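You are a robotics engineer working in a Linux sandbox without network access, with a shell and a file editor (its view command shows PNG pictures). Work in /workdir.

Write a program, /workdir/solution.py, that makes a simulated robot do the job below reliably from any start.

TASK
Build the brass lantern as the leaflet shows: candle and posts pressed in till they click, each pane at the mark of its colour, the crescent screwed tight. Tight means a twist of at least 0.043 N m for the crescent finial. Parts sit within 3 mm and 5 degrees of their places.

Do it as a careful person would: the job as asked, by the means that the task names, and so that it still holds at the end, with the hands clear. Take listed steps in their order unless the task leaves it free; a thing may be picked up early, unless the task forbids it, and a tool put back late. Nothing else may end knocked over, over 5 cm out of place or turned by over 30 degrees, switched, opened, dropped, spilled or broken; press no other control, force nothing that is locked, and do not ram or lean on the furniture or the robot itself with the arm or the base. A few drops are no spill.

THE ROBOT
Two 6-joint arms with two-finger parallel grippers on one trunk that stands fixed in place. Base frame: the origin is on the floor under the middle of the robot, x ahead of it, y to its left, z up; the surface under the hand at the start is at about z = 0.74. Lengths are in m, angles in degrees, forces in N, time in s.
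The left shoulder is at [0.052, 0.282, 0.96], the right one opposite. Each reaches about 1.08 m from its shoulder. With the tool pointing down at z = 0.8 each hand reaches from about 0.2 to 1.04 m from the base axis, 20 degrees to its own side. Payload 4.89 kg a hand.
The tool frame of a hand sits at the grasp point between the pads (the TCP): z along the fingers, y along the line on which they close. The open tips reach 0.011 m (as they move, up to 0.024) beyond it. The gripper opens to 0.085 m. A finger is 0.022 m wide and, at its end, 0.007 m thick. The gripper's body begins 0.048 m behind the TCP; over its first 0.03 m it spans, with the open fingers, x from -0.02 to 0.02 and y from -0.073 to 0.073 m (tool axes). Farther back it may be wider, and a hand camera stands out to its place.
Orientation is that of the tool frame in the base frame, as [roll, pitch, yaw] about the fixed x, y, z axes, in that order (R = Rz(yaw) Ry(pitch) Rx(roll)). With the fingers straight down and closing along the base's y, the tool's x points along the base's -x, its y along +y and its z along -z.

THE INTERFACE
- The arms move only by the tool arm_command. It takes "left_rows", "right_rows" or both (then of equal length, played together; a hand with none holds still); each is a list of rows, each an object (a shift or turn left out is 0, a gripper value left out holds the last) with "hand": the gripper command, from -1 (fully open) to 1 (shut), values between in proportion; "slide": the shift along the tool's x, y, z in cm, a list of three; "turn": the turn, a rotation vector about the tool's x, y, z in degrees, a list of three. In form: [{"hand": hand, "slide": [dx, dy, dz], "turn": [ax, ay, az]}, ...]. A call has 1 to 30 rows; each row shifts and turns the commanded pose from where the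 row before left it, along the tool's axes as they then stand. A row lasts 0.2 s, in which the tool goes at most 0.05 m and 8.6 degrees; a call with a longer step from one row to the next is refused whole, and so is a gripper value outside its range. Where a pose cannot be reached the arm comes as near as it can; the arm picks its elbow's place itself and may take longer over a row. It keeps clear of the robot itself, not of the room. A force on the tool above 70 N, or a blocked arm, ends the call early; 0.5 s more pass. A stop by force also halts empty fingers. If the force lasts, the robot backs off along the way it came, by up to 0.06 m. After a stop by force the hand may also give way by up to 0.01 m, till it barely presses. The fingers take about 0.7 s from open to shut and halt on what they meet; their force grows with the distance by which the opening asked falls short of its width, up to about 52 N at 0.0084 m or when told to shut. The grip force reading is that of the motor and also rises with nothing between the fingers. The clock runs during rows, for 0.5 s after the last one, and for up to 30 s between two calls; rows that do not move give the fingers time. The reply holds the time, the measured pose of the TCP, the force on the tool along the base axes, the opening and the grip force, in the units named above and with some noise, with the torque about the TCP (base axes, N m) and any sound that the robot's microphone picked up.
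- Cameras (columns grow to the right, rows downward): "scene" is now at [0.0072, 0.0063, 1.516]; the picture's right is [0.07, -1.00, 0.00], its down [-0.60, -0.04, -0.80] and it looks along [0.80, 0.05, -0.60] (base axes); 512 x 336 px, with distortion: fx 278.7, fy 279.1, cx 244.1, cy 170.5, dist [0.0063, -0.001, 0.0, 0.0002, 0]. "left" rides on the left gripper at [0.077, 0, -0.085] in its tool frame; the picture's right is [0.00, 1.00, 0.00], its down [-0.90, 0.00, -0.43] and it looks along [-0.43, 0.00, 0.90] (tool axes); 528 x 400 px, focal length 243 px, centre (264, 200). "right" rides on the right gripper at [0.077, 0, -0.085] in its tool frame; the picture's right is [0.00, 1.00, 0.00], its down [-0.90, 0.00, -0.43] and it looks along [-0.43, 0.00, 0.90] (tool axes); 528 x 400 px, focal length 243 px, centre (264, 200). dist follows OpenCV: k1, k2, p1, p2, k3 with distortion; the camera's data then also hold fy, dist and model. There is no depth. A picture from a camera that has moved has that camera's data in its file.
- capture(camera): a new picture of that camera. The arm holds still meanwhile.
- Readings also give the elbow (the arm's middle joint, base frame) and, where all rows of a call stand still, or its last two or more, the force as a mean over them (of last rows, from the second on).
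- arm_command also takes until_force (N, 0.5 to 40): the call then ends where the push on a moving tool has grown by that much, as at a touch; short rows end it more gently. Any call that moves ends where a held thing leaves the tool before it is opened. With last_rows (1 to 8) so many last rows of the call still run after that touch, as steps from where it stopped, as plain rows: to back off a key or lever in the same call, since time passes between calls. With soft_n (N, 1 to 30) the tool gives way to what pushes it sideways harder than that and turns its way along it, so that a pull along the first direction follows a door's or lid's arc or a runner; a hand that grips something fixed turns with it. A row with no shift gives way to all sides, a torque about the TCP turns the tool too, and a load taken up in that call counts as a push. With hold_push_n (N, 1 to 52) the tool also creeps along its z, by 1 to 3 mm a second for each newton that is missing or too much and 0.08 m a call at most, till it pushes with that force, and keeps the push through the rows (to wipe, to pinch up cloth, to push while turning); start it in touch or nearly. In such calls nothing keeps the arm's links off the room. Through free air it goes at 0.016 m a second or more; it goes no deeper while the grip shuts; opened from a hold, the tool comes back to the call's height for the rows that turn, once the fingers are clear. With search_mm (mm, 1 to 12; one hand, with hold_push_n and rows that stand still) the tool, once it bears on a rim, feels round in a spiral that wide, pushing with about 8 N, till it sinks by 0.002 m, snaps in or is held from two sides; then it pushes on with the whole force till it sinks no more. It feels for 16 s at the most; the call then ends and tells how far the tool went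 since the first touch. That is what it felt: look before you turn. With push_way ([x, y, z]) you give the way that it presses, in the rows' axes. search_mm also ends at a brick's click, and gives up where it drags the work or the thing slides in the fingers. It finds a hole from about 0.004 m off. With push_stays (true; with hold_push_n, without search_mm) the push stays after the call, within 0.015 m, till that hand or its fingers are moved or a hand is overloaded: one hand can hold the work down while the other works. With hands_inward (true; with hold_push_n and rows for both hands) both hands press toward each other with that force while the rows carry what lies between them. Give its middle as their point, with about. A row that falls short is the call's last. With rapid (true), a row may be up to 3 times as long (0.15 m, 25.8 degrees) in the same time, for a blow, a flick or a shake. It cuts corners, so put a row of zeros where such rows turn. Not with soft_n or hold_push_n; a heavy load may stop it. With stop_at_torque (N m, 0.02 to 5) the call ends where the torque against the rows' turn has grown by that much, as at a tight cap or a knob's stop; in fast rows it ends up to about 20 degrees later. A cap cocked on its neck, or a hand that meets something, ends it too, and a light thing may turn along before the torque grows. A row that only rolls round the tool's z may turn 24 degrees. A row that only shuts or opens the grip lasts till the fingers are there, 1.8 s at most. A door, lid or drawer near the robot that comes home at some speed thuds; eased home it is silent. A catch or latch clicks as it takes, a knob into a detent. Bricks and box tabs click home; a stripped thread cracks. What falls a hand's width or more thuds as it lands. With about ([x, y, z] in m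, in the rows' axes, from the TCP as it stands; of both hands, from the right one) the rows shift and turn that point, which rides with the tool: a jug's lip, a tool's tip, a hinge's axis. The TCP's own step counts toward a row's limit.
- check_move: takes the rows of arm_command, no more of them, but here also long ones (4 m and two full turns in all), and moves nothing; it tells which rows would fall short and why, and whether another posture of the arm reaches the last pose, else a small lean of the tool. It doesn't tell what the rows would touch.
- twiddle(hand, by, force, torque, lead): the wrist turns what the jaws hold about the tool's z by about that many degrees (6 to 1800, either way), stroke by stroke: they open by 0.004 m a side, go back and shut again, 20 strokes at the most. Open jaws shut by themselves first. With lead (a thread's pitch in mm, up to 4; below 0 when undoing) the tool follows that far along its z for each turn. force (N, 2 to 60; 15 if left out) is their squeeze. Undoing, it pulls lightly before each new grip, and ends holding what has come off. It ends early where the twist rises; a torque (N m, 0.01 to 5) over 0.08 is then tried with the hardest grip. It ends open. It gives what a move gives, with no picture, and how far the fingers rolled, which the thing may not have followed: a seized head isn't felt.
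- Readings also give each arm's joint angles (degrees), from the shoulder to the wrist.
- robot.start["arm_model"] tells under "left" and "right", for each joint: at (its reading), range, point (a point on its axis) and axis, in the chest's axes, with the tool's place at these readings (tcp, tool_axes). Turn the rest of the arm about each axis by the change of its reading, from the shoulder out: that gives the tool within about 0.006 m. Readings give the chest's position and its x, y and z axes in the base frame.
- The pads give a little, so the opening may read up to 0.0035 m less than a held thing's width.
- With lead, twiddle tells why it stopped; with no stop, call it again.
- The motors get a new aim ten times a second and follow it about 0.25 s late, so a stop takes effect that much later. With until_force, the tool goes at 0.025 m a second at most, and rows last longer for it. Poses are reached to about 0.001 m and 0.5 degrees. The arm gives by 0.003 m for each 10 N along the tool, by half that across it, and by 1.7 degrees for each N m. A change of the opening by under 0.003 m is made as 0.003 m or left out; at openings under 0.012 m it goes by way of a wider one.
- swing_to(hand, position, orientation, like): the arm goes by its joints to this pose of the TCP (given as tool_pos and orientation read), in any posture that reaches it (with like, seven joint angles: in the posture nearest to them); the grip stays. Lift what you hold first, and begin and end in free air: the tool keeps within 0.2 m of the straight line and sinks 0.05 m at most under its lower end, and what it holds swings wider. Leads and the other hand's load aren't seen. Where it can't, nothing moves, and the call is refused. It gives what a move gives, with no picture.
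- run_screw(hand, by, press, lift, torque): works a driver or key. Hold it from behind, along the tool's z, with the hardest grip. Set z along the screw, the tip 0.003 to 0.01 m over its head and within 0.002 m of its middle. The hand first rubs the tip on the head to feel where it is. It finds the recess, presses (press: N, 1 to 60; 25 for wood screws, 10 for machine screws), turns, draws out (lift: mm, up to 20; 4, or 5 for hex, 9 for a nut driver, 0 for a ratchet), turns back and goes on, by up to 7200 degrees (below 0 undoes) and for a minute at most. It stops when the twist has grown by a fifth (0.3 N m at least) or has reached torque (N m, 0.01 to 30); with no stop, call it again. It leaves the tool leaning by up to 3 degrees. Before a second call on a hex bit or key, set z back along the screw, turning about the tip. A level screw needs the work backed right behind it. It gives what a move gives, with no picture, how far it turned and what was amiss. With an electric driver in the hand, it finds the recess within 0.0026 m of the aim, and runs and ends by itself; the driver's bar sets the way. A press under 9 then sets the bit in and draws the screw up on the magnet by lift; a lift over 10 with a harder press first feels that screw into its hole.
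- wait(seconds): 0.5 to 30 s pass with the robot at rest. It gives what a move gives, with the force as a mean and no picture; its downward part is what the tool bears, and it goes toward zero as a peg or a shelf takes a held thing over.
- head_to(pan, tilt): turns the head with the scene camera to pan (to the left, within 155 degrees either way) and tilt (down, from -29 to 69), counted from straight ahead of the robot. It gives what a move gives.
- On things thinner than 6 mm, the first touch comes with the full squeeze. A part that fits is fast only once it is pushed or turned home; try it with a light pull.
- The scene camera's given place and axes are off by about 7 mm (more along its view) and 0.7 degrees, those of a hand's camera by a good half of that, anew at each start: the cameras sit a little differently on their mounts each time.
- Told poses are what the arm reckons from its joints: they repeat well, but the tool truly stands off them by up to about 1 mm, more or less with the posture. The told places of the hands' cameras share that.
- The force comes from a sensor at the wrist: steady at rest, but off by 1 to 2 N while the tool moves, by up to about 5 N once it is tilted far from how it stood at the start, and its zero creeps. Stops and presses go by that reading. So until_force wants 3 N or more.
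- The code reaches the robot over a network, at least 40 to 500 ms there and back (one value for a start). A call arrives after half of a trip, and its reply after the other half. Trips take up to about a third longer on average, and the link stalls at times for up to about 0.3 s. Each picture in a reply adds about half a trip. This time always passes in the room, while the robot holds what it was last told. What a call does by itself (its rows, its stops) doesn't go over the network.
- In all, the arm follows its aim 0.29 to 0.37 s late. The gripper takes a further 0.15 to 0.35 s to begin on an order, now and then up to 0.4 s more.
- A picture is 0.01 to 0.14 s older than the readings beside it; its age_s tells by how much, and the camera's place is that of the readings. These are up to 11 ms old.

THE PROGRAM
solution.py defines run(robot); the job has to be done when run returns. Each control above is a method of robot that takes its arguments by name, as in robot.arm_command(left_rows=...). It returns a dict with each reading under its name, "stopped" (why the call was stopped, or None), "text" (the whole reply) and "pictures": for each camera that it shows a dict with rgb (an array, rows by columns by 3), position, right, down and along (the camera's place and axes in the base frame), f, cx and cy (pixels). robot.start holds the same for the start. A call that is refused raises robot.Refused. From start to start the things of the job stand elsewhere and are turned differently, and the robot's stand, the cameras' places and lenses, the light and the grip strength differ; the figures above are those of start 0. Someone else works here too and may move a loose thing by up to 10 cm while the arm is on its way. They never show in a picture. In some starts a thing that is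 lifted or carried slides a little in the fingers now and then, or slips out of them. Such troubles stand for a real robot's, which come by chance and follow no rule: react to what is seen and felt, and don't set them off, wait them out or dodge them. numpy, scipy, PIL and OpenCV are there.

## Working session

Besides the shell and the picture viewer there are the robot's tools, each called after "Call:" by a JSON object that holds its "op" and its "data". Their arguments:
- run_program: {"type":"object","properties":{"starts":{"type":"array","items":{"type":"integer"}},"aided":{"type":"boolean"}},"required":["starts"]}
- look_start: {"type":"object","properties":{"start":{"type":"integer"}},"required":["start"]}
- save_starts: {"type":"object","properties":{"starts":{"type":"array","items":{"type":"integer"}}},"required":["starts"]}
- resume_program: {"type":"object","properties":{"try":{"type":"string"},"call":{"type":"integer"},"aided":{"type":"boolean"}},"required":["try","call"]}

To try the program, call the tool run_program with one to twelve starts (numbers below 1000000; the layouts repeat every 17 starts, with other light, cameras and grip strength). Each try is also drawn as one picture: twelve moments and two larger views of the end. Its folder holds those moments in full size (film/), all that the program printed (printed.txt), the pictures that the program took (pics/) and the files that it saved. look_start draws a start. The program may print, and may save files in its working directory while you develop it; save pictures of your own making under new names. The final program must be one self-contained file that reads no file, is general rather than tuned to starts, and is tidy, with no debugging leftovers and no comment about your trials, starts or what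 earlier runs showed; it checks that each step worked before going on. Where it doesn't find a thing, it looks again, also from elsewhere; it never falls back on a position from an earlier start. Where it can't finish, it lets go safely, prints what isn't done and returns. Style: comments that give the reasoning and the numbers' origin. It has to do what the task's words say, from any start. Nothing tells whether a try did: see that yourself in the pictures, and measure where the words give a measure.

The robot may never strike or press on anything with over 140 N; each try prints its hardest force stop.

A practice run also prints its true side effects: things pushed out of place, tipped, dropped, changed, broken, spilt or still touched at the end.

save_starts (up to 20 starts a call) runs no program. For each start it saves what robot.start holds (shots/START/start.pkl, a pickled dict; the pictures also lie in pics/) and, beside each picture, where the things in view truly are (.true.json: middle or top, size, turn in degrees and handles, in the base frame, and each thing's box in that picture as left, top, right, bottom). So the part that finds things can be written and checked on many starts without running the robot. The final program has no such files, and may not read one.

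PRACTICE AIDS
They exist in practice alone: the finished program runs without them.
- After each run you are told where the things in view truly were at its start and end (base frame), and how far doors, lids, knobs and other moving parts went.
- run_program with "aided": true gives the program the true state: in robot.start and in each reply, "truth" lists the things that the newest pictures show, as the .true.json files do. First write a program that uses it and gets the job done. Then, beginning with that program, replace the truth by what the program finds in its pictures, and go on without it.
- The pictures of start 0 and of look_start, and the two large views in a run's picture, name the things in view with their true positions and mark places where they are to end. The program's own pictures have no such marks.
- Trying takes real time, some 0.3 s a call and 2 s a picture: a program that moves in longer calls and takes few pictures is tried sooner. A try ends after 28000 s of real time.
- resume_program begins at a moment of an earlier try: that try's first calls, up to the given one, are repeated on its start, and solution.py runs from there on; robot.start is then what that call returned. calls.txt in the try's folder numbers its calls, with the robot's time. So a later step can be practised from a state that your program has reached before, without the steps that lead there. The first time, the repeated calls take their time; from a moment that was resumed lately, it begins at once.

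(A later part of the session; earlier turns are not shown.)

```bash
cd /workdir/dev && cat vw.py | head -40; cat plan.py; cat dragtest.py
```

```text
# viewer for recorded runs: python vw.py RUN n1 n2 ... [-s scale] [-c name]
from off import *
import sol
def load(run):
    P=pickle.load(open(f'/workdir/runs/{run}/views.pkl','rb'))
    F=sorted([f for f in glob.glob(f'/workdir/runs/{run}/pics/*.png') if 'scene' not in f],key=lambda f:(int(f.split('/')[-1].split('_')[0]),f))
    if len(F)!=len(P): print('pics',len(F),'views',len(P))
    for p,f in zip(P[::-1],F[::-1]): p['file']=f
    return P
def things_of(state,marks=None):
    T=[Thing(n,F) for n,c,F,on,d in state]
    for t,(n,c,F,on,d) in zip(T,state):
        t.on=T[on] if on is not None else None; t.colour=c; t.doubted=d
        if c: t.shape=pane_shape(c)
    return T
class E: pass
def view_of(p,eyes=None):
    rgb=cv2.imdecode(p['png'],cv2.IMREAD_COLOR) if 'png' in p else cv2.imread(p['file'])[:,:,::-1].copy()
    e=eyes.setdefault(p['h'],Eye(rgb)) if eyes is not None else Eye(rgb)
    e.mount=p['mount']; e.cloth_hue=p['hue']
    B=np.vstack([arm_balls(SIDE[h],joints_for(SIDE[h],p['tools'][h]),p['w'][h])[1] for h in SIDE])
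    v=View(e,p['tools'][p['h']],B,rgb); v.raw=rgb; v.n=p['n']; return v
if __name__=='__main__':
    import argparse; a=argparse.ArgumentParser(); a.add_argument('run'); a.add_argument('n',type=int,nargs='+'); a.add_argument('-s',type=int,default=1); a.add_argument('-c'); a.add_argument('-r',type=int,default=60); a.add_argument('-k',type=int,default=2); a.add_argument('--raw',action='store_true'); a.add_argument('--next',action='store_true'); a=a.parse_args()
    P=load(a.run); ims=[]
    for n in a.n:
        k=min(range(len(P)),key=lambda k:abs(P[k]['n']-n)); p=P[k]; v=view_of(p); T=things_of(p['state'])
        if a.next:
            k2=next(j for j in range(k,len(P)) if P[j]['n']>p['n']+1); q=P[k2]; T=things_of(q['state'])
            for h,i in q['load'].items(): T[i].frame=p['tools'][h]@inverse(q['tools'][h])@T[i].frame
        which=[t for t in T if t.name==a.c] if a.c else None
        if a.c and p['load'] and any(T[i].name==a.c for i in p['load'].values()): which=[T[i] for i in p['load'].values()]
        print(p['n'],p['h'])
        if a.c:
            c=v.project(which[0].middle[None])[0][0]; lo=(np.clip(c-a.r,0,np.array([528,400])-2*a.r)*a.s).astype(int)
            im=(cv2.resize(v.raw,None,fx=a.s,fy=a.s,interpolation=cv2.INTER_CUBIC) if a.raw else overlay(v,T,which,a.s)[::-1,::-1])[lo[1]:lo[1]+2*a.r*a.s,lo[0]:lo[0]+2*a.r*a.s][::-1,::-1]
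        else: im=cv2.resize(v.raw,None,fx=a.s,fy=a.s,interpolation=cv2.INTER_CUBIC)[::-1,::-1] if a.raw else overlay(v,T,None,a.s)
        ims.append(im)
    mont(ims,'/workdir/view/a.png',min(a.k,len(ims)),1)
# planning only: true places are given, no pictures.  python plan.py seed...  (seed<17: the layout itself)
from fake import *
import fake
def synth(seed):
    d=np.random.default_rng(seed); have=sorted(int(f[8:-4]) for f in glob.glob('layouts/*.pkl'))
    if seed<17: return _layout(seed)
    while 1:
        L=_layout(have[d.integers(len(have))]); roots=L[:7]
        for k,t in enumerate(roots):
            G=[t]+(L[7:13] if k==1 else L[13:] if k==2 else []); c=shift(*t.frame[:2,3],0)
            others=[o for o in L if o not in G]; P=cKDTree(np.vstack([carry(o.frame,o.shape.coarse_skin)[:,:2] for o in others]))
            for _ in range(60):
                M=shift(*d.normal(0,.035,2),0)@c@turn('z',d.uniform(-180,180))@inverse(c); Q=carry(M@t.frame,t.shape.coarse_skin)[:,:2]; m=(M@t.frame)[:2,3]
                if P.query(Q)[0].min()>.025 and np.hypot(*m)<(1.0 if k in(1,2) else 1.06) and m[0]>.62 and abs(m[1])<.44 and Q[:,0].max()<1.09:
                    for o in G: o.frame=M@o.frame
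                    break
        return L
_layout=fake.layout; fake.layout=synth
Fake.pic=lambda s,h:{'rgb':np.zeros((400,528,3),np.uint8)}
class NoView:
    def belies(s,t): return False
Cell.view=lambda s,a,r:NoView()
def nofit(G,*a,**k):
    for g in G: g.points,g.support=100,.9
sol.fit=nofit
def survey(s):
    c=s.cell; R=c.robot
    for t,o in zip(c.things,R.things): t.frame=o.frame; t.doubted=False; t.shape=o.shape; t.colour=int(o.shape.stuffs[-1]) if t.name=='pane' else None; t.obj=o
    s.marks=[RED,GREEN,BLUE]*2; s.base.period=360; c.floor=TABLE
    xs,ys=np.meshgrid(TableMap.XS,TableMap.YS,indexing='ij'); c.to_edge=np.maximum(np.minimum(np.minimum(xs-.49,1.3-xs),.7-abs(ys)),0)
    x0=R.leaf.frame[0,3]; c.backdrop=np.array([(x0+.27*up,y,TABLE+up) for y,up in product(np.arange(-.22,.22,.01),np.arange(0,.3,.01))])
    c.left,c.right=.62,min(-.6,min(t.middle[1] for t in c.things)-.24)
Finder.survey=survey; Finder.calibrate=lambda s:None
def find_again(s,t): t.frame=t.obj.frame; t.doubted=False; return True
Finder.find_again=find_again
_ho=Hands.hand_over
def ho(s,g,*a): print('  hand over',g.load.name); _ho(s,g,*a)
Hands.hand_over=ho
_p=print
sol.print=lambda *a: None if a[0].startswith('Done') else _p(*a)
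if __name__=='__main__':
    for i in sys.argv[1:]:
        t=time.time(); r=Fake(int(i)); print('== layout',i,[(o.name,o.frame[:2,3].round(2).tolist()) for o in r.things[:7]]); run(r); r.report(); print('cpu %.0f'%(time.time()-t),flush=True)
# ---- dev only: lays a pane and a post on the table and drags them
def build(self):
    f,c,h=self.finder,self.cell,self.hands
    f.survey()
    for t in (min(f.panes,key=lambda p:p.middle[0]),min(f.posts,key=lambda p:p.middle[0])):
        arm,g=next(h.picks(t,top_grasps(t.kind))); h.pick(arm,t,g)
        x,y=f.clear_spots(t,WORK_PLACE)[0]
        goal=shift(x,y,TABLE+.005)@turn('z',yaw_of(t.frame))@turn('x',20)@inverse(arm.in_hand)
        c.travel(arm,shift(z=.03)@goal); c.glide(arm,goal); h.let_go(arm,.04)
        t.frame=t.laid(); t.doubted=True; f.clear_doubts()
        for k in range(2):
            before=t.middle; log('lies',t.name,before*1e3,t.frame[:3,2],true_off(t))
            _cs=f.clear_spots; want=before[:2]+[(0.07,0.02),(-.03,-.07)][k]; f.clear_spots=lambda *a,**kk:[want]
            n0=len(CALLS); r=h.drag(t); f.clear_spots=_cs
            for x in CALLS[n0:]: log('   ',x['n'],{a:b for a,b in x['k'].items() if 'rows' not in a},[(x['r'][s+'_tool_pos'],x['r'][s+'_ft_force']) for s in ('left','right') if s+'_rows' in x['k']],x['r']['stopped'])
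            f.clear_doubts(); print('dragged',t.name,r,(t.middle-before)*1e3,'wanted',(want-before[:2])*1e3)
Job.build=build
```

```bash
cd /workdir; ls; wc -l src/*.py solution.py; cat src/g_job.py
```

```text
dev
pics
runs
shots
solution.py
src
start0
view
   284 src/a_shapes.py
   114 src/b_robot.py
   457 src/c_vision.py
   311 src/d_cell.py
   242 src/e_finder.py
   259 src/f_hands.py
   356 src/g_job.py
  2023 solution.py
  4046 total


# ---------------------------------------------------------------------------------------------
# The job
# ---------------------------------------------------------------------------------------------

# Where the parts' feet end up in the base's frame, felt by the hands on the finished lantern.
CANDLE_SEAT, CROWN_SEAT, DOME_SEAT, FINIAL_SEAT = (shift(z=mm * MM) for mm in (12.5, 108, 113.8, 187.8))
POST_SEATS = [turn("z", 60 * corner) @ shift(SOCKET_RADIUS, 0, 14.5 * MM) for corner in range(6)]
PANE_SEATS = [turn("z", 30 + 60 * side) @ shift(SLOT_RADIUS, 0, 12 * MM) @ turn("z", 90) for side in range(6)]
THREAD = 6.5 * MM  # the finial's way down the stud, about six turns
SCREWING = {"hold_push_n": 2, "stop_at_torque": 0.08}  # a light push; the running thread takes under half this twist
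TIGHT_TWIST = 0.1  # the 0.043 N m asked, with twice the sensor's noise and drift of 0.03 to spare
WORK_PLACE = (0.69, 0)  # both hands reach it from straight above, even at the finial's height
# Where to feel for a place that a part has missed (mm, mm, degrees); the lead-ins are over 1 mm wide.
FEELS = [(0, 0, 0), (0, 0, 2.5), (0, 0, -2.5), (1.3, 0, 0), (-1.3, 0, 0), (0, 1.3, 0), (0, -1.3, 0), (0, 0, 5),
         (0, 0, -5), (2.5, 0, 0), (-2.5, 0, 0), (1.3, 2.2, 0), (-1.3, -2.2, 0), (-1.3, 2.2, 0), (1.3, -2.2, 0)]
TRIES = 14


class Job:
    def __init__(self, robot):
        self.cell = Cell(robot)
        self.finder = Finder(self.cell)
        self.hands = Hands(self.cell, self.finder)
        self.base = self.finder.base
        self.to_do = ["base", "candle", "posts", "panes", "crown", "dome", "finial"]

    def persist(self, step, *args):
        """Repeats a step until it works; each try begins from what the last one left."""
        for self.cell.setbacks in range(TRIES):
            try:
                self.finder.clear_doubts()
                return step(*args)
            except Trouble as trouble:
                if self.cell.setbacks == TRIES - 1 or isinstance(trouble, Lost):
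                    raise
                print(f"Trying again: {trouble}.")

    def build(self):
        finder, loose = self.finder, self.finder.loose
        finder.survey()
        self.persist(self.place_base)
        self.persist(finder.calibrate)
        self.done("base")
        self.add(loose["candle"], CANDLE_SEAT)
        self.done("candle")
        # The racks' near rows first, and the places farthest from the rack first, so that the hand passes over little.
        free = self.far_first(POST_SEATS, finder.posts)
        for post in sorted(finder.posts, key=lambda post: post.middle[0]):
            self.add(post, POST_SEATS[free.pop(0)])
        self.done("posts")
        free = self.far_first(PANE_SEATS, finder.panes)
        for pane in sorted(finder.panes, key=lambda pane: pane.middle[0]):
            side = next(side for side in free if finder.marks[side] == pane.colour)
            free.remove(side)
            self.add(pane, PANE_SEATS[side])
        self.done("panes")
        for name, seat in (("crown", CROWN_SEAT), ("dome", DOME_SEAT), ("finial", FINIAL_SEAT)):
            self.add(loose[name], seat)
            self.done(name)

    def far_first(self, seats, parts):
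        rack = np.mean([part.middle for part in parts], 0)
        return sorted(range(len(seats)), key=lambda k: -np.linalg.norm((self.base.frame @ seats[k])[:3, 3] - rack))

    def add(self, thing, seat):
        thing.berths.append((self.base, seat))
        self.persist(self.install, thing, seat)

    def done(self, step):
        self.to_do.remove(step)
        print(f"Done: {step}.")

    def place_base(self):
        """Sets the base where both hands reach it and there is room round it, if need be by moving loose parts."""
        finder, loose = self.finder, list(self.finder.loose.values())
        spot = finder.clear_spots(self.base, WORK_PLACE, movable=loose)[0]
        site = Thing("base", on_table(*spot, yaw_of(self.base.frame)))
        for thing in loose:
            nearest = np.linalg.norm(carry(thing.frame, thing.shape.skin)[:, :2] - spot, axis=1).min()
            if self.cell.holder(thing) or nearest < 0.1 + 0.03 * (thing.name == "dome"):
                self.move(thing, finder.clear_spots(thing, thing.middle[:2], planned=[site]))
                finder.clear_doubts()
        if self.cell.holder(self.base) or apart(self.base.frame, site.frame)[0] > 0.025:
            self.move(self.base, [spot] + finder.clear_spots(self.base, spot))

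    def move(self, thing, spots):
        if not self.cell.holder(thing):
            arm, grasp = next(self.hands.picks(thing, top_grasps(thing.kind) + side_grasps(thing)), (None, None))
            if not arm:
                if thing.kind.depth and not thing.on and self.hands.drag(thing):
                    raise Trouble(f"the {thing.name} had to be drawn into the open")
                raise Trouble(f"no hand can grip the {thing.name}")
            self.hands.pick(arm, thing, grasp, lift=LOW)
        self.hands.set_down(self.cell.holder(thing), spots)

    def approach(self, arm, thing, in_hand, seat):
        """The seat, turned as suits the arm, and the way from it to where the part is shown to the cameras.
        None if the hand has no room there."""
        kind, space = thing.kind, Space(self.cell, arm, spared=[thing])
        width, room, cargo = kind.top_grip[2] * MM, kind.top_grip[3] * MM, carry(in_hand, thing.shape.coarse_skin)

        def tool_for(turned):
            return self.base.frame @ turned @ inverse(in_hand)

        def cost(turned):
            roll = arm.side * joints_for(arm.side, tool_for(turned))[5]
            return abs(roll + 140) if kind.name == "finial" else arm.effort(tool_for(turned)) + abs(roll) / 400

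        for turned in sorted((seat @ turn("z", angle) for angle in range(0, 360, kind.period)), key=cost):
            tool = tool_for(turned)
            way_out = [tool, tool @ shift(z=-0.02), tool @ BACKED]
            if lean_of(tool) > 135 and space.gap_at(way_out, width + 2 * room) > CLEAR:
                outward = self.base.frame[:3, :2] @ seat[:2, 3] if seat[:2, 3].any() else -tool[:3, 0] * [1, 1, 0]
                for aside, above in ((kind.aside, 0.02), (0.6 * kind.aside, 0.03), (0, 0.04)):
                    away = shift(*(aside * outward / np.linalg.norm(outward) + (kind.depth + above) * UP))
                    if space.gap_at([away @ tool], width, cargo) > (TIGHT if aside else 0):
                        return turned, away
        return None

    def handing(self, giver, thing, given, opening, seat):
        """A grasp for the other hand and a pose for handing over, or None."""
        grasps = [grasp for grasp in top_grasps(thing.kind) if grasp.cost < 0.05 and share(given, opening, grasp)]
        # Best with the taker's jaws square to the giver's.
        for grasp in sorted(grasps, key=lambda grasp: round(abs(grasp.tool[:3, 1] @ given[:3, 1]), 1))[:4]:
            if self.approach(giver.other, thing, inverse(grasp.tool), seat):
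                frame = self.hands.meeting(giver, thing, given, grasp)
                if frame is not None:
                    return grasp, frame
        return None

    def take(self, thing, seat):
        """Gets a part into a hand that can put it in: directly, by way of the other hand, or from a better place."""
        hands = self.hands
        for arm, grasp in hands.picks(thing, top_grasps(thing.kind)):
            if self.approach(arm, thing, inverse(grasp.tool), seat):
                return hands.pick(arm, thing, grasp)
        for arm, grasp in hands.picks(thing, side_grasps(thing)):
            if self.handing(arm, thing, grasp.tool, grasp.width, seat):
                return hands.pick(arm, thing, grasp)
        self.move(thing, self.finder.clear_spots(thing, WORK_PLACE))
        raise Trouble(f"the {thing.name} had to be moved to where it can be gripped well")

    def install(self, thing, seat):
        cell = self.cell
        if not thing.home:
            if cell.holder(thing) and cell.holder(thing).attempts > 2:
                self.put_back(cell.holder(thing))
                raise Trouble(f"the {thing.name} is to be gripped anew")
            if not cell.holder(thing):
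                self.take(thing, seat)
            arm = cell.holder(thing)
            arm.attempts += 1
            if not self.approach(arm, thing, arm.in_hand, seat):
                handing = self.handing(arm, thing, inverse(arm.in_hand), arm.opening, seat)
                if not handing:
                    self.put_back(arm)
                    raise Trouble(f"the {thing.name} can't be put in as it is held")
                self.hands.hand_over(arm, *handing)
                arm.other.attempts += 1
            self.insert(cell.holder(thing), thing, seat)
        if thing.kind.press and not thing.clicked:
            self.push_home(thing)
        self.check(thing)

    def watch(self, arm, tools):
        """Brings the other hand's camera to where it adds most to the arm's own, clear of the arm's coming poses.
        The load will be measured at the first two of them."""
        cell, watcher, thing = self.cell, arm.other, arm.load
        swept = np.vstack([arm.balls(tool, arm.opening + 0.02) for tool in tools])
        space = Space(cell, watcher, spared=[thing], beside=swept)
        point = np.mean([(tool @ arm.in_hand)[:3, 3] for tool in tools[:2]], 0) + 0.03 * UP
        stations = [watcher.tool]
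        for heading, tilt, distance in product((0, 30, 60, 90, 115), (20, 35), (0.23, 0.29)):
            stations.append(viewpoint(point, heading * watcher.side, tilt, distance))
        stations = [station for station in stations if space.gap_at([station], FULL_OPENING) > 0.015]
        costs = np.array([0.25 * watcher.effort(station) + cell.whim() for station in stations])
        for tool in tools[:2]:
            thing.frame = tool @ arm.in_hand
            own = evidence(Sight(arm.eye, tool, arm.balls(tool)), thing, cell.things)
            for k, station in enumerate(stations):
                sight = Sight(watcher.eye, station, np.vstack([arm.balls(tool), watcher.balls(station, FULL_OPENING)]))
                costs[k] += 0.5 * vagueness(own + evidence(sight, thing, cell.things), thing)
        thing.frame = arm.tool @ arm.in_hand
        for k in np.argsort(costs):
            if k == 0 and stations[0] is watcher.tool or cell.go(watcher, stations[k]):
                if watcher.opening < FULL_OPENING - 3 * MM:
                    cell.jaws(watcher, FULL_OPENING)
                return
        cell.park(watcher)

    def insert(self, arm, thing, seat):
        """Measures the load beside its place and again just over it, lowers it in, and lets go."""
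        cell, hands, kind = self.cell, self.hands, thing.kind
        approach = self.approach(arm, thing, arm.in_hand, seat)
        if not approach:
            raise Trouble(f"the {thing.name} can't be put in as it is held")
        (seat, away), poised, screwed = approach, shift(z=kind.depth + 0.006), kind.name == "finial"

        def tool_at(offset, feel=np.eye(4)):
            return offset @ self.base.frame @ seat @ feel @ inverse(arm.in_hand)

        cell.travel(arm, tool_at(away))
        self.watch(arm, [arm.tool, tool_at(poised), tool_at(np.eye(4)) @ BACKED]
                   + [tool_at(np.eye(4)) @ turn("z", roll) for roll in range(0, 360, 45 if screwed else 360)])
        if not hands.measure(arm, arm, True, self.base) and arm.attempts < 3:  # in the end the touch has to tell
            raise Trouble(f"the {thing.name} can't be made out in the hand")
        cell.glide(arm, tool_at(away))
        if cell.glide(arm, tool_at(poised), 0.005, until_force=TOUCH):
            cell.glide(arm, tool_at(away), 0.005)
            raise Trouble(f"the {thing.name} met something on the way to its place")
        hands.measure(arm, arm, False, self.base)
        # A first miss more likely comes of a slide in the fingers, which calls for measuring anew.
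        feels = [feel for feel in FEELS if kind.period != ROUND or not feel[2]] if arm.attempts > 1 else FEELS[:1]
        for x, y, twist in feels:
            feel = shift(x * MM, y * MM) @ turn("z", twist)
            cell.trim(arm, tool_at(poised, feel), arm.in_hand[:3, 3])
            thing.home, thing.clicked = self.press(arm, tool_at(shift(z=THREAD * screwed), feel), bool(kind.press))
            if thing.home:
                break
            cell.glide(arm, shift(z=max(tool_at(poised)[2, 3] - arm.tool[2, 3], 0.005)) @ arm.tool, 0.004)
        else:
            cell.glide(arm, shift(z=0.012) @ arm.tool, 0.004)
            raise Trouble(f"the {thing.name} didn't go in")
        if screwed:
            self.screw(arm)
        thing.on, thing.frame = self.base, thing.frame if screwed else self.base.frame @ seat
        hands.let_go(arm, (kind.top_grip[2] + 2 * kind.top_grip[3]) * MM)

    def press(self, arm, seated, clicks):
        """Lowers the tool toward its seated pose, giving way sideways. Tells whether the part got down into
        its place, and whether it clicked."""
        cell = self.cell
        cell.command(arm, STILL)
        rest, cell.heard = arm.force, []
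        cell.glide(arm, shift(z=-0.002) @ seated, 0.0012, until_force=TOUCH)
        cell.command(arm, STILL)
        for _ in range(30):
            push, height = arm.force - rest, arm.tool[2, 3] - seated[2, 3]
            clicked = any("snap" in sound for sound in cell.heard)
            # Heights are known to about 2 mm, an unclicked part stands 1.5 mm high, and the rims are 8 to 16 mm up.
            # A click takes up to 45 N; on a rim 8 N are enough to know.
            down = height < (5.5 if clicks else 3) * MM and push[2] > 2
            if (clicked or push[2] > 48 if clicks else down) or height < -0.01 or push[2] > 8 and not down:
                break
            sideways = np.clip(GIVE_ACROSS * push[:2], -MM, MM) * (abs(push[:2]) > 1)
            sink = 2.5 if push[2] < 1 else 1.8 if clicks and down else 1
            cell.follow(arm, [shift(*sideways, -sink * MM) @ arm.tool], settle=True)
        push = arm.force - rest
        cell.follow(arm, [shift(*GIVE_ACROSS * push[:2], GIVE_ALONG * max(push[2] - 1.5, 0)) @ arm.tool], settle=True)
        return down or clicked, clicked

    def push_home(self, thing):
        """Presses a part in with the fingertips on its shoulder, for when it slides in the grip before it clicks."""
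        cell, (level, opening) = self.cell, thing.kind.press
        grasps = [Grasp(turn("z", spin) @ turn("y", tilt) @ DOWN, (0, 0, (level + 0.5) * MM), level * MM, opening, 7)
                  for spin, tilt in product(range(0, 360, ROUND), (0, 12, -12))]
        arm, grasp = next(self.hands.picks(thing, grasps), (None, None))
        if not arm:
            raise Trouble(f"no hand can press on the {thing.name}")
        seated = thing.frame @ grasp.tool
        cell.travel(arm, seated @ BACKED, grasp.opening)
        cell.glide(arm, seated @ shift(z=-0.004), 0.005, until_force=TOUCH)
        cell.jaws(arm, opening * MM)
        thing.clicked = self.press(arm, seated, True)[1]
        cell.glide(arm, arm.tool @ shift(z=-0.003))
        self.hands.let_go(arm, grasp.opening)
        if not thing.clicked:
            raise Trouble(f"the {thing.name} didn't click")

    def check(self, thing):
        """Makes sure by both cameras, in doubt from more sides, that the part is where it was felt to go in."""
        cell, within = self.cell, inverse(self.base.frame) @ thing.frame

        def astray():
            return np.linalg.norm(thing.middle - carry(self.base.frame @ within, thing.shape.middle)) > 4.5 * MM

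        lantern = Guess([other for other in cell.group(self.base) if other is not thing], (2, 2, 0, 0, 0, 1))
        part = Guess([thing], (1, 1, 1, 2, 2, 3), shift(*thing.frame[:3, 3]))
        fit([part, lantern], [cell.look(arm) for arm in cell.arms], cell.things, 6)
        if thing.clicked:
            thing.frame = self.base.frame @ within
        elif thing.name != "finial" and part.points > 40 and (astray() or part.support < 0.25):
            thing.home, thing.doubted = False, True
            self.finder.clear_doubts()
            if thing.on is not self.base or astray():
                raise Trouble(f"the {thing.name} isn't seen in its place")
            thing.home = True

    def screw(self, arm):
        """Turns the finial down with a light push till it is tight. If it tightens too soon, or not at all,
        it has not taken the thread well and is taken off again."""
        cell, finial = self.cell, arm.load
        stud, finial.home = shift(*finial.frame[:3, 3]), False
        # The first stroke is long and goes round the nut's own axis, so that the thread takes before the hand lets go.
        turns = [stud @ turn("z", -angle) @ inverse(stud) @ arm.tool for angle in np.arange(7, 130 - arm.roll, 7)]
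        strokes, untwisted = 0, arm.torque[2]
        stopped = cell.follow(arm, turns, **SCREWING)
        while not (stopped and self.is_tight(arm, untwisted)) and strokes < 24:
            if arm.roll > 110:
                self.regrip(arm, stud, -1)
                strokes, untwisted = strokes + 1, arm.torque[2]
            stopped = cell.command(arm, [{"turn": [0, 0, 10]}] * max(round((130 - arm.roll) / 10), 1), **SCREWING)
        # A sound thread takes 11 half turns after the first stroke.
        if 6 < strokes < 24:
            finial.home = True
            return
        for _ in range(strokes + 3 if strokes < 24 else 0):
            if arm.roll < 0:
                self.regrip(arm, stud, 1)
            cell.command(arm, [{"turn": [0, 0, -10]}] * 15, hold_push_n=1)
        cell.glide(arm, shift(z=0.02) @ arm.tool, 0.004)
        raise Trouble("the finial didn't run down its thread")

    def regrip(self, arm, stud, way):
        """The open jaws roll by half a turn, come upright over the stud, and meet the crescent's faces again."""
        cell, finial, arm.load = self.cell, arm.load, None
        cell.jaws(arm, 0.045)
        upright = shift(*stud[:2, 3], arm.tool[2, 3]) @ turn("z", yaw_of(arm.tool @ DOWN)) @ DOWN
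        cell.command(arm, [{"turn": [0, 0, 20 * way]}] * 9)
        cell.glide(arm, upright @ turn("z", 180))
        finial.frame = arm.tool @ inverse(top_grasps(finial.kind)[0].tool)
        arm.hold(finial)
        cell.jaws(arm, 0)

    def is_tight(self, arm, untwisted):
        """Inches on through the dome's play. The twist is read at rest, and counted from the reading at the grip."""
        for _ in range(18):
            self.cell.command(arm, [{"turn": [0, 0, 1]}] + STILL)
            if arm.torque[2] - untwisted > TIGHT_TWIST:
                return True
        return False

    def put_back(self, arm):
        self.hands.set_down(arm, self.finder.clear_spots(arm.load, arm.load.middle[:2]))

    def stand_clear(self):
        """Sets down whatever is still held, and takes both hands away from the work."""
        failures = (Trouble, self.cell.robot.Refused)
        for arm in self.cell.arms:
            with suppress(*failures):
                if arm.load:
                    self.put_back(arm)
        for arm in self.cell.arms:
            with suppress(*failures):
                self.cell.park(arm)


def run(robot):
    job = Job(robot)
    try:
        job.build()
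    except (Trouble, robot.Refused) as trouble:
        print(f"Giving up: {trouble}. Not done: {', '.join(job.to_do)}.")
    job.stand_clear()
```

```bash
cd /workdir; cat src/a_shapes.py src/b_robot.py
```

```text
"""Builds the brass lantern in the leaflet's order: base, candle, posts, panes, crown, dome, crescent.

The parts are known as simple solids. The hand cameras find them on the green table and measure
them again before every grip and every insertion. The base is first set where both hands reach it
from straight above; one hand then works while the other lends its camera from the side.

Lengths are in m (the solids in mm), angles in degrees, forces in N. A pose is a 4 x 4 matrix.
"""
import heapq
from contextlib import suppress
from functools import lru_cache
from itertools import product

import cv2
import numpy as np
from numpy.linalg import inv as inverse
from scipy.spatial import ConvexHull, cKDTree
from scipy.spatial.distance import cdist
from scipy.spatial.transform import Rotation

MM = 0.001
TABLE = 0.74  # height of the table top, from the task
UP = np.array([0.0, 0.0, 1.0])


class Trouble(Exception):
    """A step did not work out; the text says which and how."""


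class Lost(Trouble):
    """A thing is nowhere on the table, so there is no use in trying again."""


# ---------------------------------------------------------------------------------------------
# Poses
# ---------------------------------------------------------------------------------------------

def pose(place=(0, 0, 0), axes=np.eye(3)):
    matrix = np.eye(4)
    matrix[:3, :3], matrix[:3, 3] = axes, place
    return matrix


def shift(x=0.0, y=0.0, z=0.0):
    return pose((x, y, z))


def turn(axis, degrees):
    i, j = {"x": (1, 2), "y": (2, 0), "z": (0, 1)}[axis]
    matrix = np.eye(4)
    matrix[i, i] = matrix[j, j] = np.cos(np.radians(degrees))
    matrix[j, i] = np.sin(np.radians(degrees))
    matrix[i, j] = -matrix[j, i]
    return matrix


def carry(frame, points):
    """Points given in a frame, seen from outside it."""
    return np.asarray(points) @ frame[:3, :3].T + frame[:3, 3]


def nudged(frame, step):
    """The frame shifted by step[:3] and turned by step[3:] (radians), in its own axes."""
    return frame @ pose(step[:3], Rotation.from_rotvec(step[3:]).as_matrix())


def step_between(start, end):
    """The step that nudges start onto end."""
    relative = inverse(start) @ end
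    return np.r_[relative[:3, 3], Rotation.from_matrix(relative[:3, :3]).as_rotvec()]


def apart(start, end):
    """Distance and angle between two poses."""
    step = step_between(start, end)
    return np.linalg.norm(step[:3]), np.degrees(np.linalg.norm(step[3:]))


def yaw_of(frame):
    return np.degrees(np.arctan2(frame[1, 0], frame[0, 0]))


def lean_of(frame):
    return np.degrees(np.arccos(np.clip(frame[2, 2], -1, 1)))


def on_table(x, y, yaw):
    return shift(x, y, TABLE) @ turn("z", yaw)


DOWN = turn("y", 180)  # the tool straight down, its camera on the robot's side


# ---------------------------------------------------------------------------------------------
# The parts as unions of convex pieces. Sizes in mm, measured in close pictures and by the jaws.
# A part's frame sits in the middle of its foot with z up; hexagons have a corner on x.
# ---------------------------------------------------------------------------------------------

STUFFS = ("cloth", "brass", "wood", "white", "red", "green", "blue", "colour")
CLOTH, BRASS, WOOD, WHITE, RED, GREEN, BLUE, COLOUR = range(len(STUFFS))
CORNER = 1 / np.cos(np.radians(30))  # a hexagon's corner radius over its apothem


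def block(stuff, xs, ys, zs, yaw=0):
    return [(stuff, carry(turn("z", yaw), [(x, y, z) for x in xs for y in ys for z in zs]))]


def lathe(stuff, profile, sides=16):
    """A convex (radius, height) profile turned about z."""
    angles = np.arange(sides) * 2 * np.pi / sides
    return [(stuff, np.array([(r * np.cos(a), r * np.sin(a), z) for r, z in profile for a in angles]))]


def hexagon(stuff, profile):
    return lathe(stuff, [(apothem * CORNER, z) for apothem, z in profile], 6)


def ring(stuff, radii, zs, sides):
    angles = np.arange(sides + 1) * 2 * np.pi / sides
    return [(stuff, np.array([(r * np.cos(a), r * np.sin(a), z) for r in radii for z in zs for a in angles[k:k + 2]]))
            for k in range(sides)]


class Shape:
    """Convex pieces, arranged for casting rays, finding outlines and keeping clear."""

    def __init__(self, pieces):
        self.stuffs = np.array([stuff for stuff, _ in pieces])
        planes, edges, self.edge_piece, skin, centres = [], [], [], [], []
        for index, (_, corners) in enumerate(pieces):
            hull = ConvexHull(corners * MM)
            normals = hull.equations[:, :3]
            planes.append(hull.equations[np.unique(hull.equations.round(5), axis=0, return_index=True)[1]])
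            for i, triangle in enumerate(hull.simplices):
                skin.append(self._dotted(hull.points[triangle]))
                centres.append(np.broadcast_to(hull.points.mean(0), skin[-1].shape))
                for k, j in enumerate(hull.neighbors[i]):
                    if i < j and normals[i] @ normals[j] < 0.9999:
                        edges.append([*hull.points[np.delete(triangle, k)], normals[i], normals[j]])
                        self.edge_piece.append(index)
        self.planes = np.vstack(planes)
        self.first_plane = np.cumsum([0] + [len(p) for p in planes[:-1]])
        self.edges, self.edge_piece = np.array(edges), np.array(self.edge_piece)
        self.pieces = [corners * MM for _, corners in pieces]
        self.corners = np.vstack(self.pieces)
        self.middle = (self.corners.min(0) + self.corners.max(0)) / 2
        self.radius = np.linalg.norm(self.corners - self.middle, axis=1).max()
        skin, centres = np.vstack(skin), np.vstack(centres)
        fine, coarse = (np.unique((skin / (mm * MM)).round(), axis=0, return_index=True)[1] for mm in (3, 7))
        self.skin, self.coarse_skin = skin[fine], skin[coarse]
        self.core = 0.6 * skin[coarse] + 0.4 * centres[coarse]  # points well inside

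    @staticmethod
    def _dotted(triangle):
        """Points about 3 mm apart on a triangle."""
        n = int(np.linalg.norm(triangle - np.roll(triangle, 1, 0), axis=1).max() / (3 * MM)) + 1
        i, j = np.triu_indices(n + 1)
        return np.c_[i, j - i, n - j] / n @ triangle

    def cast(self, origin, rays):
        """Where each ray first meets the shape (in ray lengths; inf if never), and which stuff."""
        depth, stuff = np.full(len(rays), np.inf), np.full(len(rays), -1)
        toward = self.middle - origin
        near = toward @ toward - (rays @ toward) ** 2 / (rays ** 2).sum(1) < self.radius ** 2
        if near.any():
            slope = rays[near] @ self.planes[:, :3].T + 1e-12
            cross = -(self.planes[:, :3] @ origin + self.planes[:, 3]) / slope
            enter = np.maximum.reduceat(np.where(slope < 0, cross, -np.inf), self.first_plane, 1)
            leave = np.minimum.reduceat(np.where(slope > 0, cross, np.inf), self.first_plane, 1)
            enter[(enter > leave) | (enter < 0)] = np.inf
            depth[near], stuff[near] = enter.min(1), self.stuffs[enter.argmin(1)]
        return depth, stuff


SOCKET_RADIUS, SLOT_RADIUS = 58 * MM, 50.2 * MM


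@lru_cache(None)
def base_shape(marks=(COLOUR,) * 6):
    pieces = hexagon(BRASS, [(68.9, 0), (68.9, 4.5), (65.7, 10)]) + hexagon(BRASS, [(43, 6), (43, 12)])
    pieces += ring(BRASS, (42.5 * CORNER, 65.7 * CORNER), (8, 27.9), 6) + ring(BRASS, (18.7, 22.5), (12, 22), 12)
    for side, stuff in enumerate(marks):
        pieces += block(stuff, (56.9, 63.8), (-17, 17), (27.8, 28), 30 + 60 * side)
        pieces += block(stuff, (65.6, 65.8), (-17, 17), (14, 24), 30 + 60 * side)
    return Shape(pieces)


@lru_cache(None)
def pane_shape(stuff=COLOUR):
    return Shape(block(BRASS, (-20.4, 20.4), (-2.2, 2.2), (0, 99.5))
                 + block(stuff, (-17.4, 17.4), (-2.25, 2.25), (3, 96.4)))


def crescent_pieces():
    """Between a circle of 16.5 mm round z = 37.5 and one of 12.5 mm round z = 42, which meet in the horns."""
    outer, inner = np.radians(np.linspace(-133, 133, 13)), np.radians(np.linspace(-112, 112, 13))
    rims = np.stack([np.c_[16.5 * np.sin(outer), 37.5 - 16.5 * np.cos(outer)],
                     np.c_[12.5 * np.sin(inner), 42 - 12.5 * np.cos(inner)]], 1)
    return [(BRASS, np.array([(x, y, z) for x, z in rims[k:k + 2].reshape(4, 2) for y in (-2, 2)])) for k in range(12)]


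CANDLE = Shape(lathe(WHITE, [(18, 0), (18, 45)], 20) + lathe(BRASS, [(2, 45), (4.5, 51), (0.5, 63)], 8))
POST = Shape(lathe(BRASS, [(4, 0), (4, 14)], 12) + lathe(BRASS, [(5.3, 14), (5.3, 98)], 12)
             + lathe(BRASS, [(6.7, 14), (6.7, 16), (5.3, 19)], 12) + lathe(BRASS, [(5.3, 51), (6.4, 56), (5.3, 61)], 12)
             + lathe(BRASS, [(5.3, 93), (6.8, 96), (6.8, 98.5)], 12)
             + lathe(BRASS, [(2.9, 98), (2.9, 106), (0.7, 113)], 12))
CROWN = Shape(ring(BRASS, (36 * CORNER, 62 * CORNER), (5, 14), 6) + ring(BRASS, (58 * CORNER, 62 * CORNER), (0, 5), 6))
DOME = Shape(hexagon(BRASS, [(35, 0), (35, 7.5)]) + hexagon(BRASS, [(43, 7.5), (43, 11.5)])
             + lathe(BRASS, [(35, 11.5), (39, 19), (40, 27), (37, 36), (28, 46), (11, 57)], 24)
             + lathe(BRASS, [(10.4, 55), (10.4, 74)]) + lathe(BRASS, [(2.5, 74), (2.5, 83)], 8))
FINIAL = Shape(lathe(BRASS, [(11.75, 0), (11.75, 12.5), (8.5, 16), (3, 18)]) + lathe(BRASS, [(2.8, 17), (2.8, 22)], 8)
               + crescent_pieces())
POST_RACK = Shape(block(WOOD, (-80, 80), (-50, 50), (0, 23.5)))
PANE_RACK = Shape(block(WOOD, (-100, 100), (-55, 55), (0, 26)))
# Where the parts stand in their racks.
POST_HOLES = [shift(x * MM, y * MM, 10 * MM) for y in (-28, 28) for x in (-55, 0, 55)]
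PANE_GROOVES = [shift(x * MM, y * MM, 8 * MM) for y in (-32, 32) for x in (-65, 0, 65)]


def resting(shape, tipped):
    """The pose of a shape that lies tipped like this, its middle over the origin."""
    x, y, _ = carry(tipped, shape.middle)
    return shift(-x, -y, -carry(tipped, shape.corners)[:, 2].min()) @ tipped


class Kind:
    """How a sort of thing rests, is gripped and goes in. Lengths in mm.

    period     the turn about z after which it is the same again; ROUND if any turn will do
    rests      the ways in which it can lie on the table
    top_grip   (point between the pads, level of the fingertips, width there, room for each finger, steepest tilt)
    side_grip  for one that lies: (distances along its axis, the best first; width there)
    depth      how far it sinks into its place
    aside      how far outside that place it is held up to the cameras, so that the cloth shows behind it
    press      for one that clicks: (level of its upper shoulder, opening at which the fingertips bear on that)"""

    def __init__(self, name, shape, period, rests=(np.eye(4),), top_grip=None, side_grip=None,
                 depth=0, aside=0, press=None):
        self.name, self.shape, self.period = name, shape, period
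        self.rests = [resting(shape, tipped) for tipped in rests]
        self.top_grip, self.side_grip, self.press = top_grip, side_grip, press
        self.depth, self.aside = depth * MM, aside * MM


ROUND = 30  # steps in which a free turn is tried
KINDS = {kind.name: kind for kind in [
    Kind("base", base_shape(), 60, top_grip=((0, 0, 19), 13.3, 44.8, 4.8, 16)),  # by the candle's cup
    Kind("post rack", POST_RACK, 180),
    Kind("pane rack", PANE_RACK, 180),
    Kind("crown", CROWN, 60, top_grip=((0, 49, 10), 2, 26, 8, 36), depth=15),
    Kind("dome", DOME, 60, top_grip=((0, 0, 68), 58.5, 20.8, 9, 36), depth=8, aside=125),
    Kind("candle", CANDLE, ROUND, rests=(turn("y", 90), np.eye(4)), top_grip=((0, 0, 35), 25, 36, 7, 12),
         side_grip=([11], 36), depth=13, aside=100, press=(45, 15)),
    Kind("finial", FINIAL, ROUND, rests=(turn("x", -102),), top_grip=((0, 0, 28), 21, 4, 10, 0),
         side_grip=([4], 23.5), depth=11, aside=80),
    Kind("post", POST, ROUND, rests=(turn("y", 90),), top_grip=((0, 0, 96), 70, 13.4, 8, 36),
         side_grip=([35, 56, 78, 18, 95], 12.7), depth=14, aside=60, press=(98.5, 7)),
    Kind("pane", pane_shape(), 180, rests=(turn("x", 90), turn("y", 90)), top_grip=((0, 0, 90), 72, 4.4, 7, 24),
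         side_grip=([35, 48, 15, 62, 78, 92], 40.8), depth=16, aside=50)]}


class Thing:
    """A part or rack and where it is believed to be."""

    def __init__(self, kind, frame=np.eye(4), on=None, berths=()):
        self.kind, self.name, self.frame = KINDS[kind], kind, frame
        self.shape, self.period, self.colour = self.kind.shape, self.kind.period, None
        self.on = on  # the rack or base that it stands in
        self.berths = [(on, berth) for berth in berths]  # where in a rack or the base it can stand
        self.doubted = False  # whether it has to be looked for
        self.home = self.clicked = False  # whether it was felt to go into its place, and heard to click

    @property
    def middle(self):
        return carry(self.frame, self.shape.middle)

    def laid(self, up=UP):
        """The pose in which it would lie or stand on the table, with that side on top which now faces a direction."""
        spins = range(0, 360, 5 if self.period == ROUND else self.period)
        tops = [(self.frame @ turn("z", spin))[:3, :3] @ rest[2, :3] for rest, spin in product(self.kind.rests, spins)]
        top = max(tops + [self.frame[:3, 2]], key=lambda top: top @ up)
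        heading = np.degrees(np.arctan2(top[1], top[0]))
        tip = turn("z", heading) @ turn("y", -np.degrees(np.arccos(np.clip(top[2], -1, 1)))) @ turn("z", -heading)
        return shift(*self.middle[:2], TABLE) @ resting(self.shape, tip @ self.frame)


# ---------------------------------------------------------------------------------------------
# The arms as geometry. Link lengths and joint ranges are those of robot.start["arm_model"].
# ---------------------------------------------------------------------------------------------

UPPER_ARM, FOREARM, WRIST_OFFSET, WRIST_LINK, TOOL_LENGTH = 0.425, 0.392, 0.134, 0.1, 0.2418
# Narrower than the joints' ranges: short of the stretched elbow and of the wrist's singular line.
JOINT_LOW = np.array([-60, -60, 12, -55, 20, -170])
JOINT_HIGH = np.array([70, 105, 150, 200, 160, 170])
FULL_OPENING = 0.085


def shoulder(side):
    """side is 1 for the right arm and -1 for the left."""
    return np.array([0.06, -0.42 * side, 0.96])


def joints_for(side, tool):
    """The joint angles for a tool pose with the elbow up; the elbow comes out stretched if it is too far."""
    along = tool[:3, 2]
    wrist = tool[:3, 3] - TOOL_LENGTH * along - shoulder(side)
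    heading = np.arctan2(wrist[1], wrist[0]) - side * np.arcsin(min(1, WRIST_OFFSET / np.hypot(*wrist[:2])))
    ahead = np.array([np.cos(heading), np.sin(heading), 0])
    across = np.array([-ahead[1], ahead[0], 0])
    link = np.array([-along[2] * across[1], along[2] * across[0], along @ ahead])
    link /= np.linalg.norm(link) + 1e-12
    out, up = (wrist - WRIST_LINK * link) @ ahead, wrist[2] - WRIST_LINK * link[2]
    bend = (out ** 2 + up ** 2 - UPPER_ARM ** 2 - FOREARM ** 2) / (2 * UPPER_ARM * FOREARM)
    elbow = np.arccos(np.clip(bend, -1, 1))
    lift = np.arctan2(out, up) - np.arctan2(FOREARM * np.sin(elbow), UPPER_ARM + FOREARM * np.cos(elbow))
    return np.degrees([side * heading, lift, elbow, lift + elbow + np.arctan2(link[2], link @ ahead),
                       np.arccos(np.clip(side * along @ across, -1, 1)),
                       side * np.arctan2(link @ tool[:3, 1], -link @ tool[:3, 0])])


def within_reach(joints):
    return bool(np.all(joints > JOINT_LOW) and np.all(joints < JOINT_HIGH))


def skeleton(side, joints):
    """The tool's pose and the arm's links, each as (one end, other end, radius)."""
    heading, lift, elbow, pitch, swing, roll = np.radians(joints) * [side, 1, 1, 1, 1, side]
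    ahead = np.array([np.cos(heading), np.sin(heading), 0])
    across = np.array([-ahead[1], ahead[0], 0])
    inward = side * across
    bend = shoulder(side) + UPPER_ARM * (np.sin(lift) * ahead + np.cos(lift) * UP)
    end = bend + FOREARM * (np.sin(lift + elbow) * ahead + np.cos(lift + elbow) * UP)
    slope = pitch - lift - elbow
    link = np.cos(slope) * ahead + np.sin(slope) * UP
    knuckle = end + WRIST_OFFSET * inward
    wrist = knuckle + WRIST_LINK * link
    along = np.cos(swing) * inward + np.sin(swing) * (np.sin(slope) * ahead - np.cos(slope) * UP)
    x = -np.cos(roll) * link - np.sin(roll) * np.cross(along, link)
    tool = pose(wrist + TOOL_LENGTH * along, np.c_[x, np.cross(along, x), along])
    # The radii and the housings that stand out past the joints are judged from pictures of the arm. The forearm
    # is given a margin, since in a hand-over its end passes close to the lantern.
    return tool, [(shoulder(side) + 0.138 * inward, bend + 0.138 * inward, 0.06),
                  (bend + 0.16 * inward, bend, 0.062), (bend, end + 0.04 * (end - bend), 0.06),
                  (end - 0.025 * inward, knuckle, 0.045), (knuckle - 0.025 * link, wrist, 0.045),
                  (wrist - 0.025 * along, wrist + 0.11 * along, 0.043)]


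def tip_reach(opening):
    """How far the fingertips stand beyond the TCP: they swing forward as the jaws shut (felt on the table)."""
    return np.interp(opening, [0.01, 0.036, 0.06, 0.085], [0.0244, 0.0229, 0.0187, 0.0106])


def packed(xs, ys, zs, radius):
    """Balls (x, y, z, radius) that fill a box."""
    rows = [np.linspace(min(ends) + radius, max(ends) - radius, int(np.ceil(np.ptp(ends) / radius / 1.2 - 0.66)))
            for ends in (xs, ys, zs)]
    return [(x, y, z, radius) for x in rows[0] for y in rows[1] for z in rows[2]]


@lru_cache(None)
def gripper_balls(opening_mm):
    """The gripper in its tool frame: the task's sizes, completed from pictures of one hand by the other."""
    tip, pad = tip_reach(opening_mm * MM) / MM, opening_mm / 2
    finger = packed((-11, 11), (pad, pad + 7), (tip - 38, tip), 3.5)
    finger += [(x, y, tip, 0) for x in (-11, 11) for y in (pad, pad + 7)]
    finger += packed((-11, 11), (pad + 4, pad + 13), (tip - 38, tip - 6.5), 4.5)
    finger += packed((-19, 19), (pad, pad + 30), (-60, tip - 37), 8)
    finger += packed((-20, 20), (25, 66 + 0.085 * opening_mm), (-100, tip - 55), 12)
    balls = finger + [(x, -y, z, r) for x, y, z, r in finger] + packed((-20, 20), (-38, 38), (-95, -48), 13)
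    balls += [(0, 0, -118, 40)] + packed((35, 102), (-22, 22), (-122, -86), 12)  # the flange and the camera
    balls += packed((-60, -30), (-20, 20), (-127, -81), 12)
    return np.array(balls) * MM


def hand_balls(tool, opening):
    balls = gripper_balls(round(opening / MM))
    return np.c_[carry(tool, balls[:, :3]), balls[:, 3]]


def arm_balls(side, joints, opening):
    """The tool's pose and the whole arm as balls."""
    tool, links = skeleton(side, joints)
    balls = [hand_balls(tool, opening)]
    for start, end, radius in links:
        share = np.linspace(0, 1, int(np.linalg.norm(end - start) / 0.035) + 2)[:, None]
        balls.append(np.c_[start + share * (end - start), np.full(len(share), radius)])
    return tool, np.vstack(balls)


def gap_between(one, other, enough):
    """The least gap between two sets of balls, if it is under enough."""
    def near(balls, others):
        low, high = (others[:, :3] - others[:, 3:]).min(0), (others[:, :3] + others[:, 3:]).max(0)
        centres, radii = balls[:, :3], balls[:, 3:]
        return balls[np.all((centres + radii > low - enough) & (centres - radii < high + enough), 1)]

    one, other = near(one, other), near(other, one)
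    return (cdist(one[:, :3], other[:, :3]) - one[:, 3:] - other[:, 3]).min(initial=enough)
```

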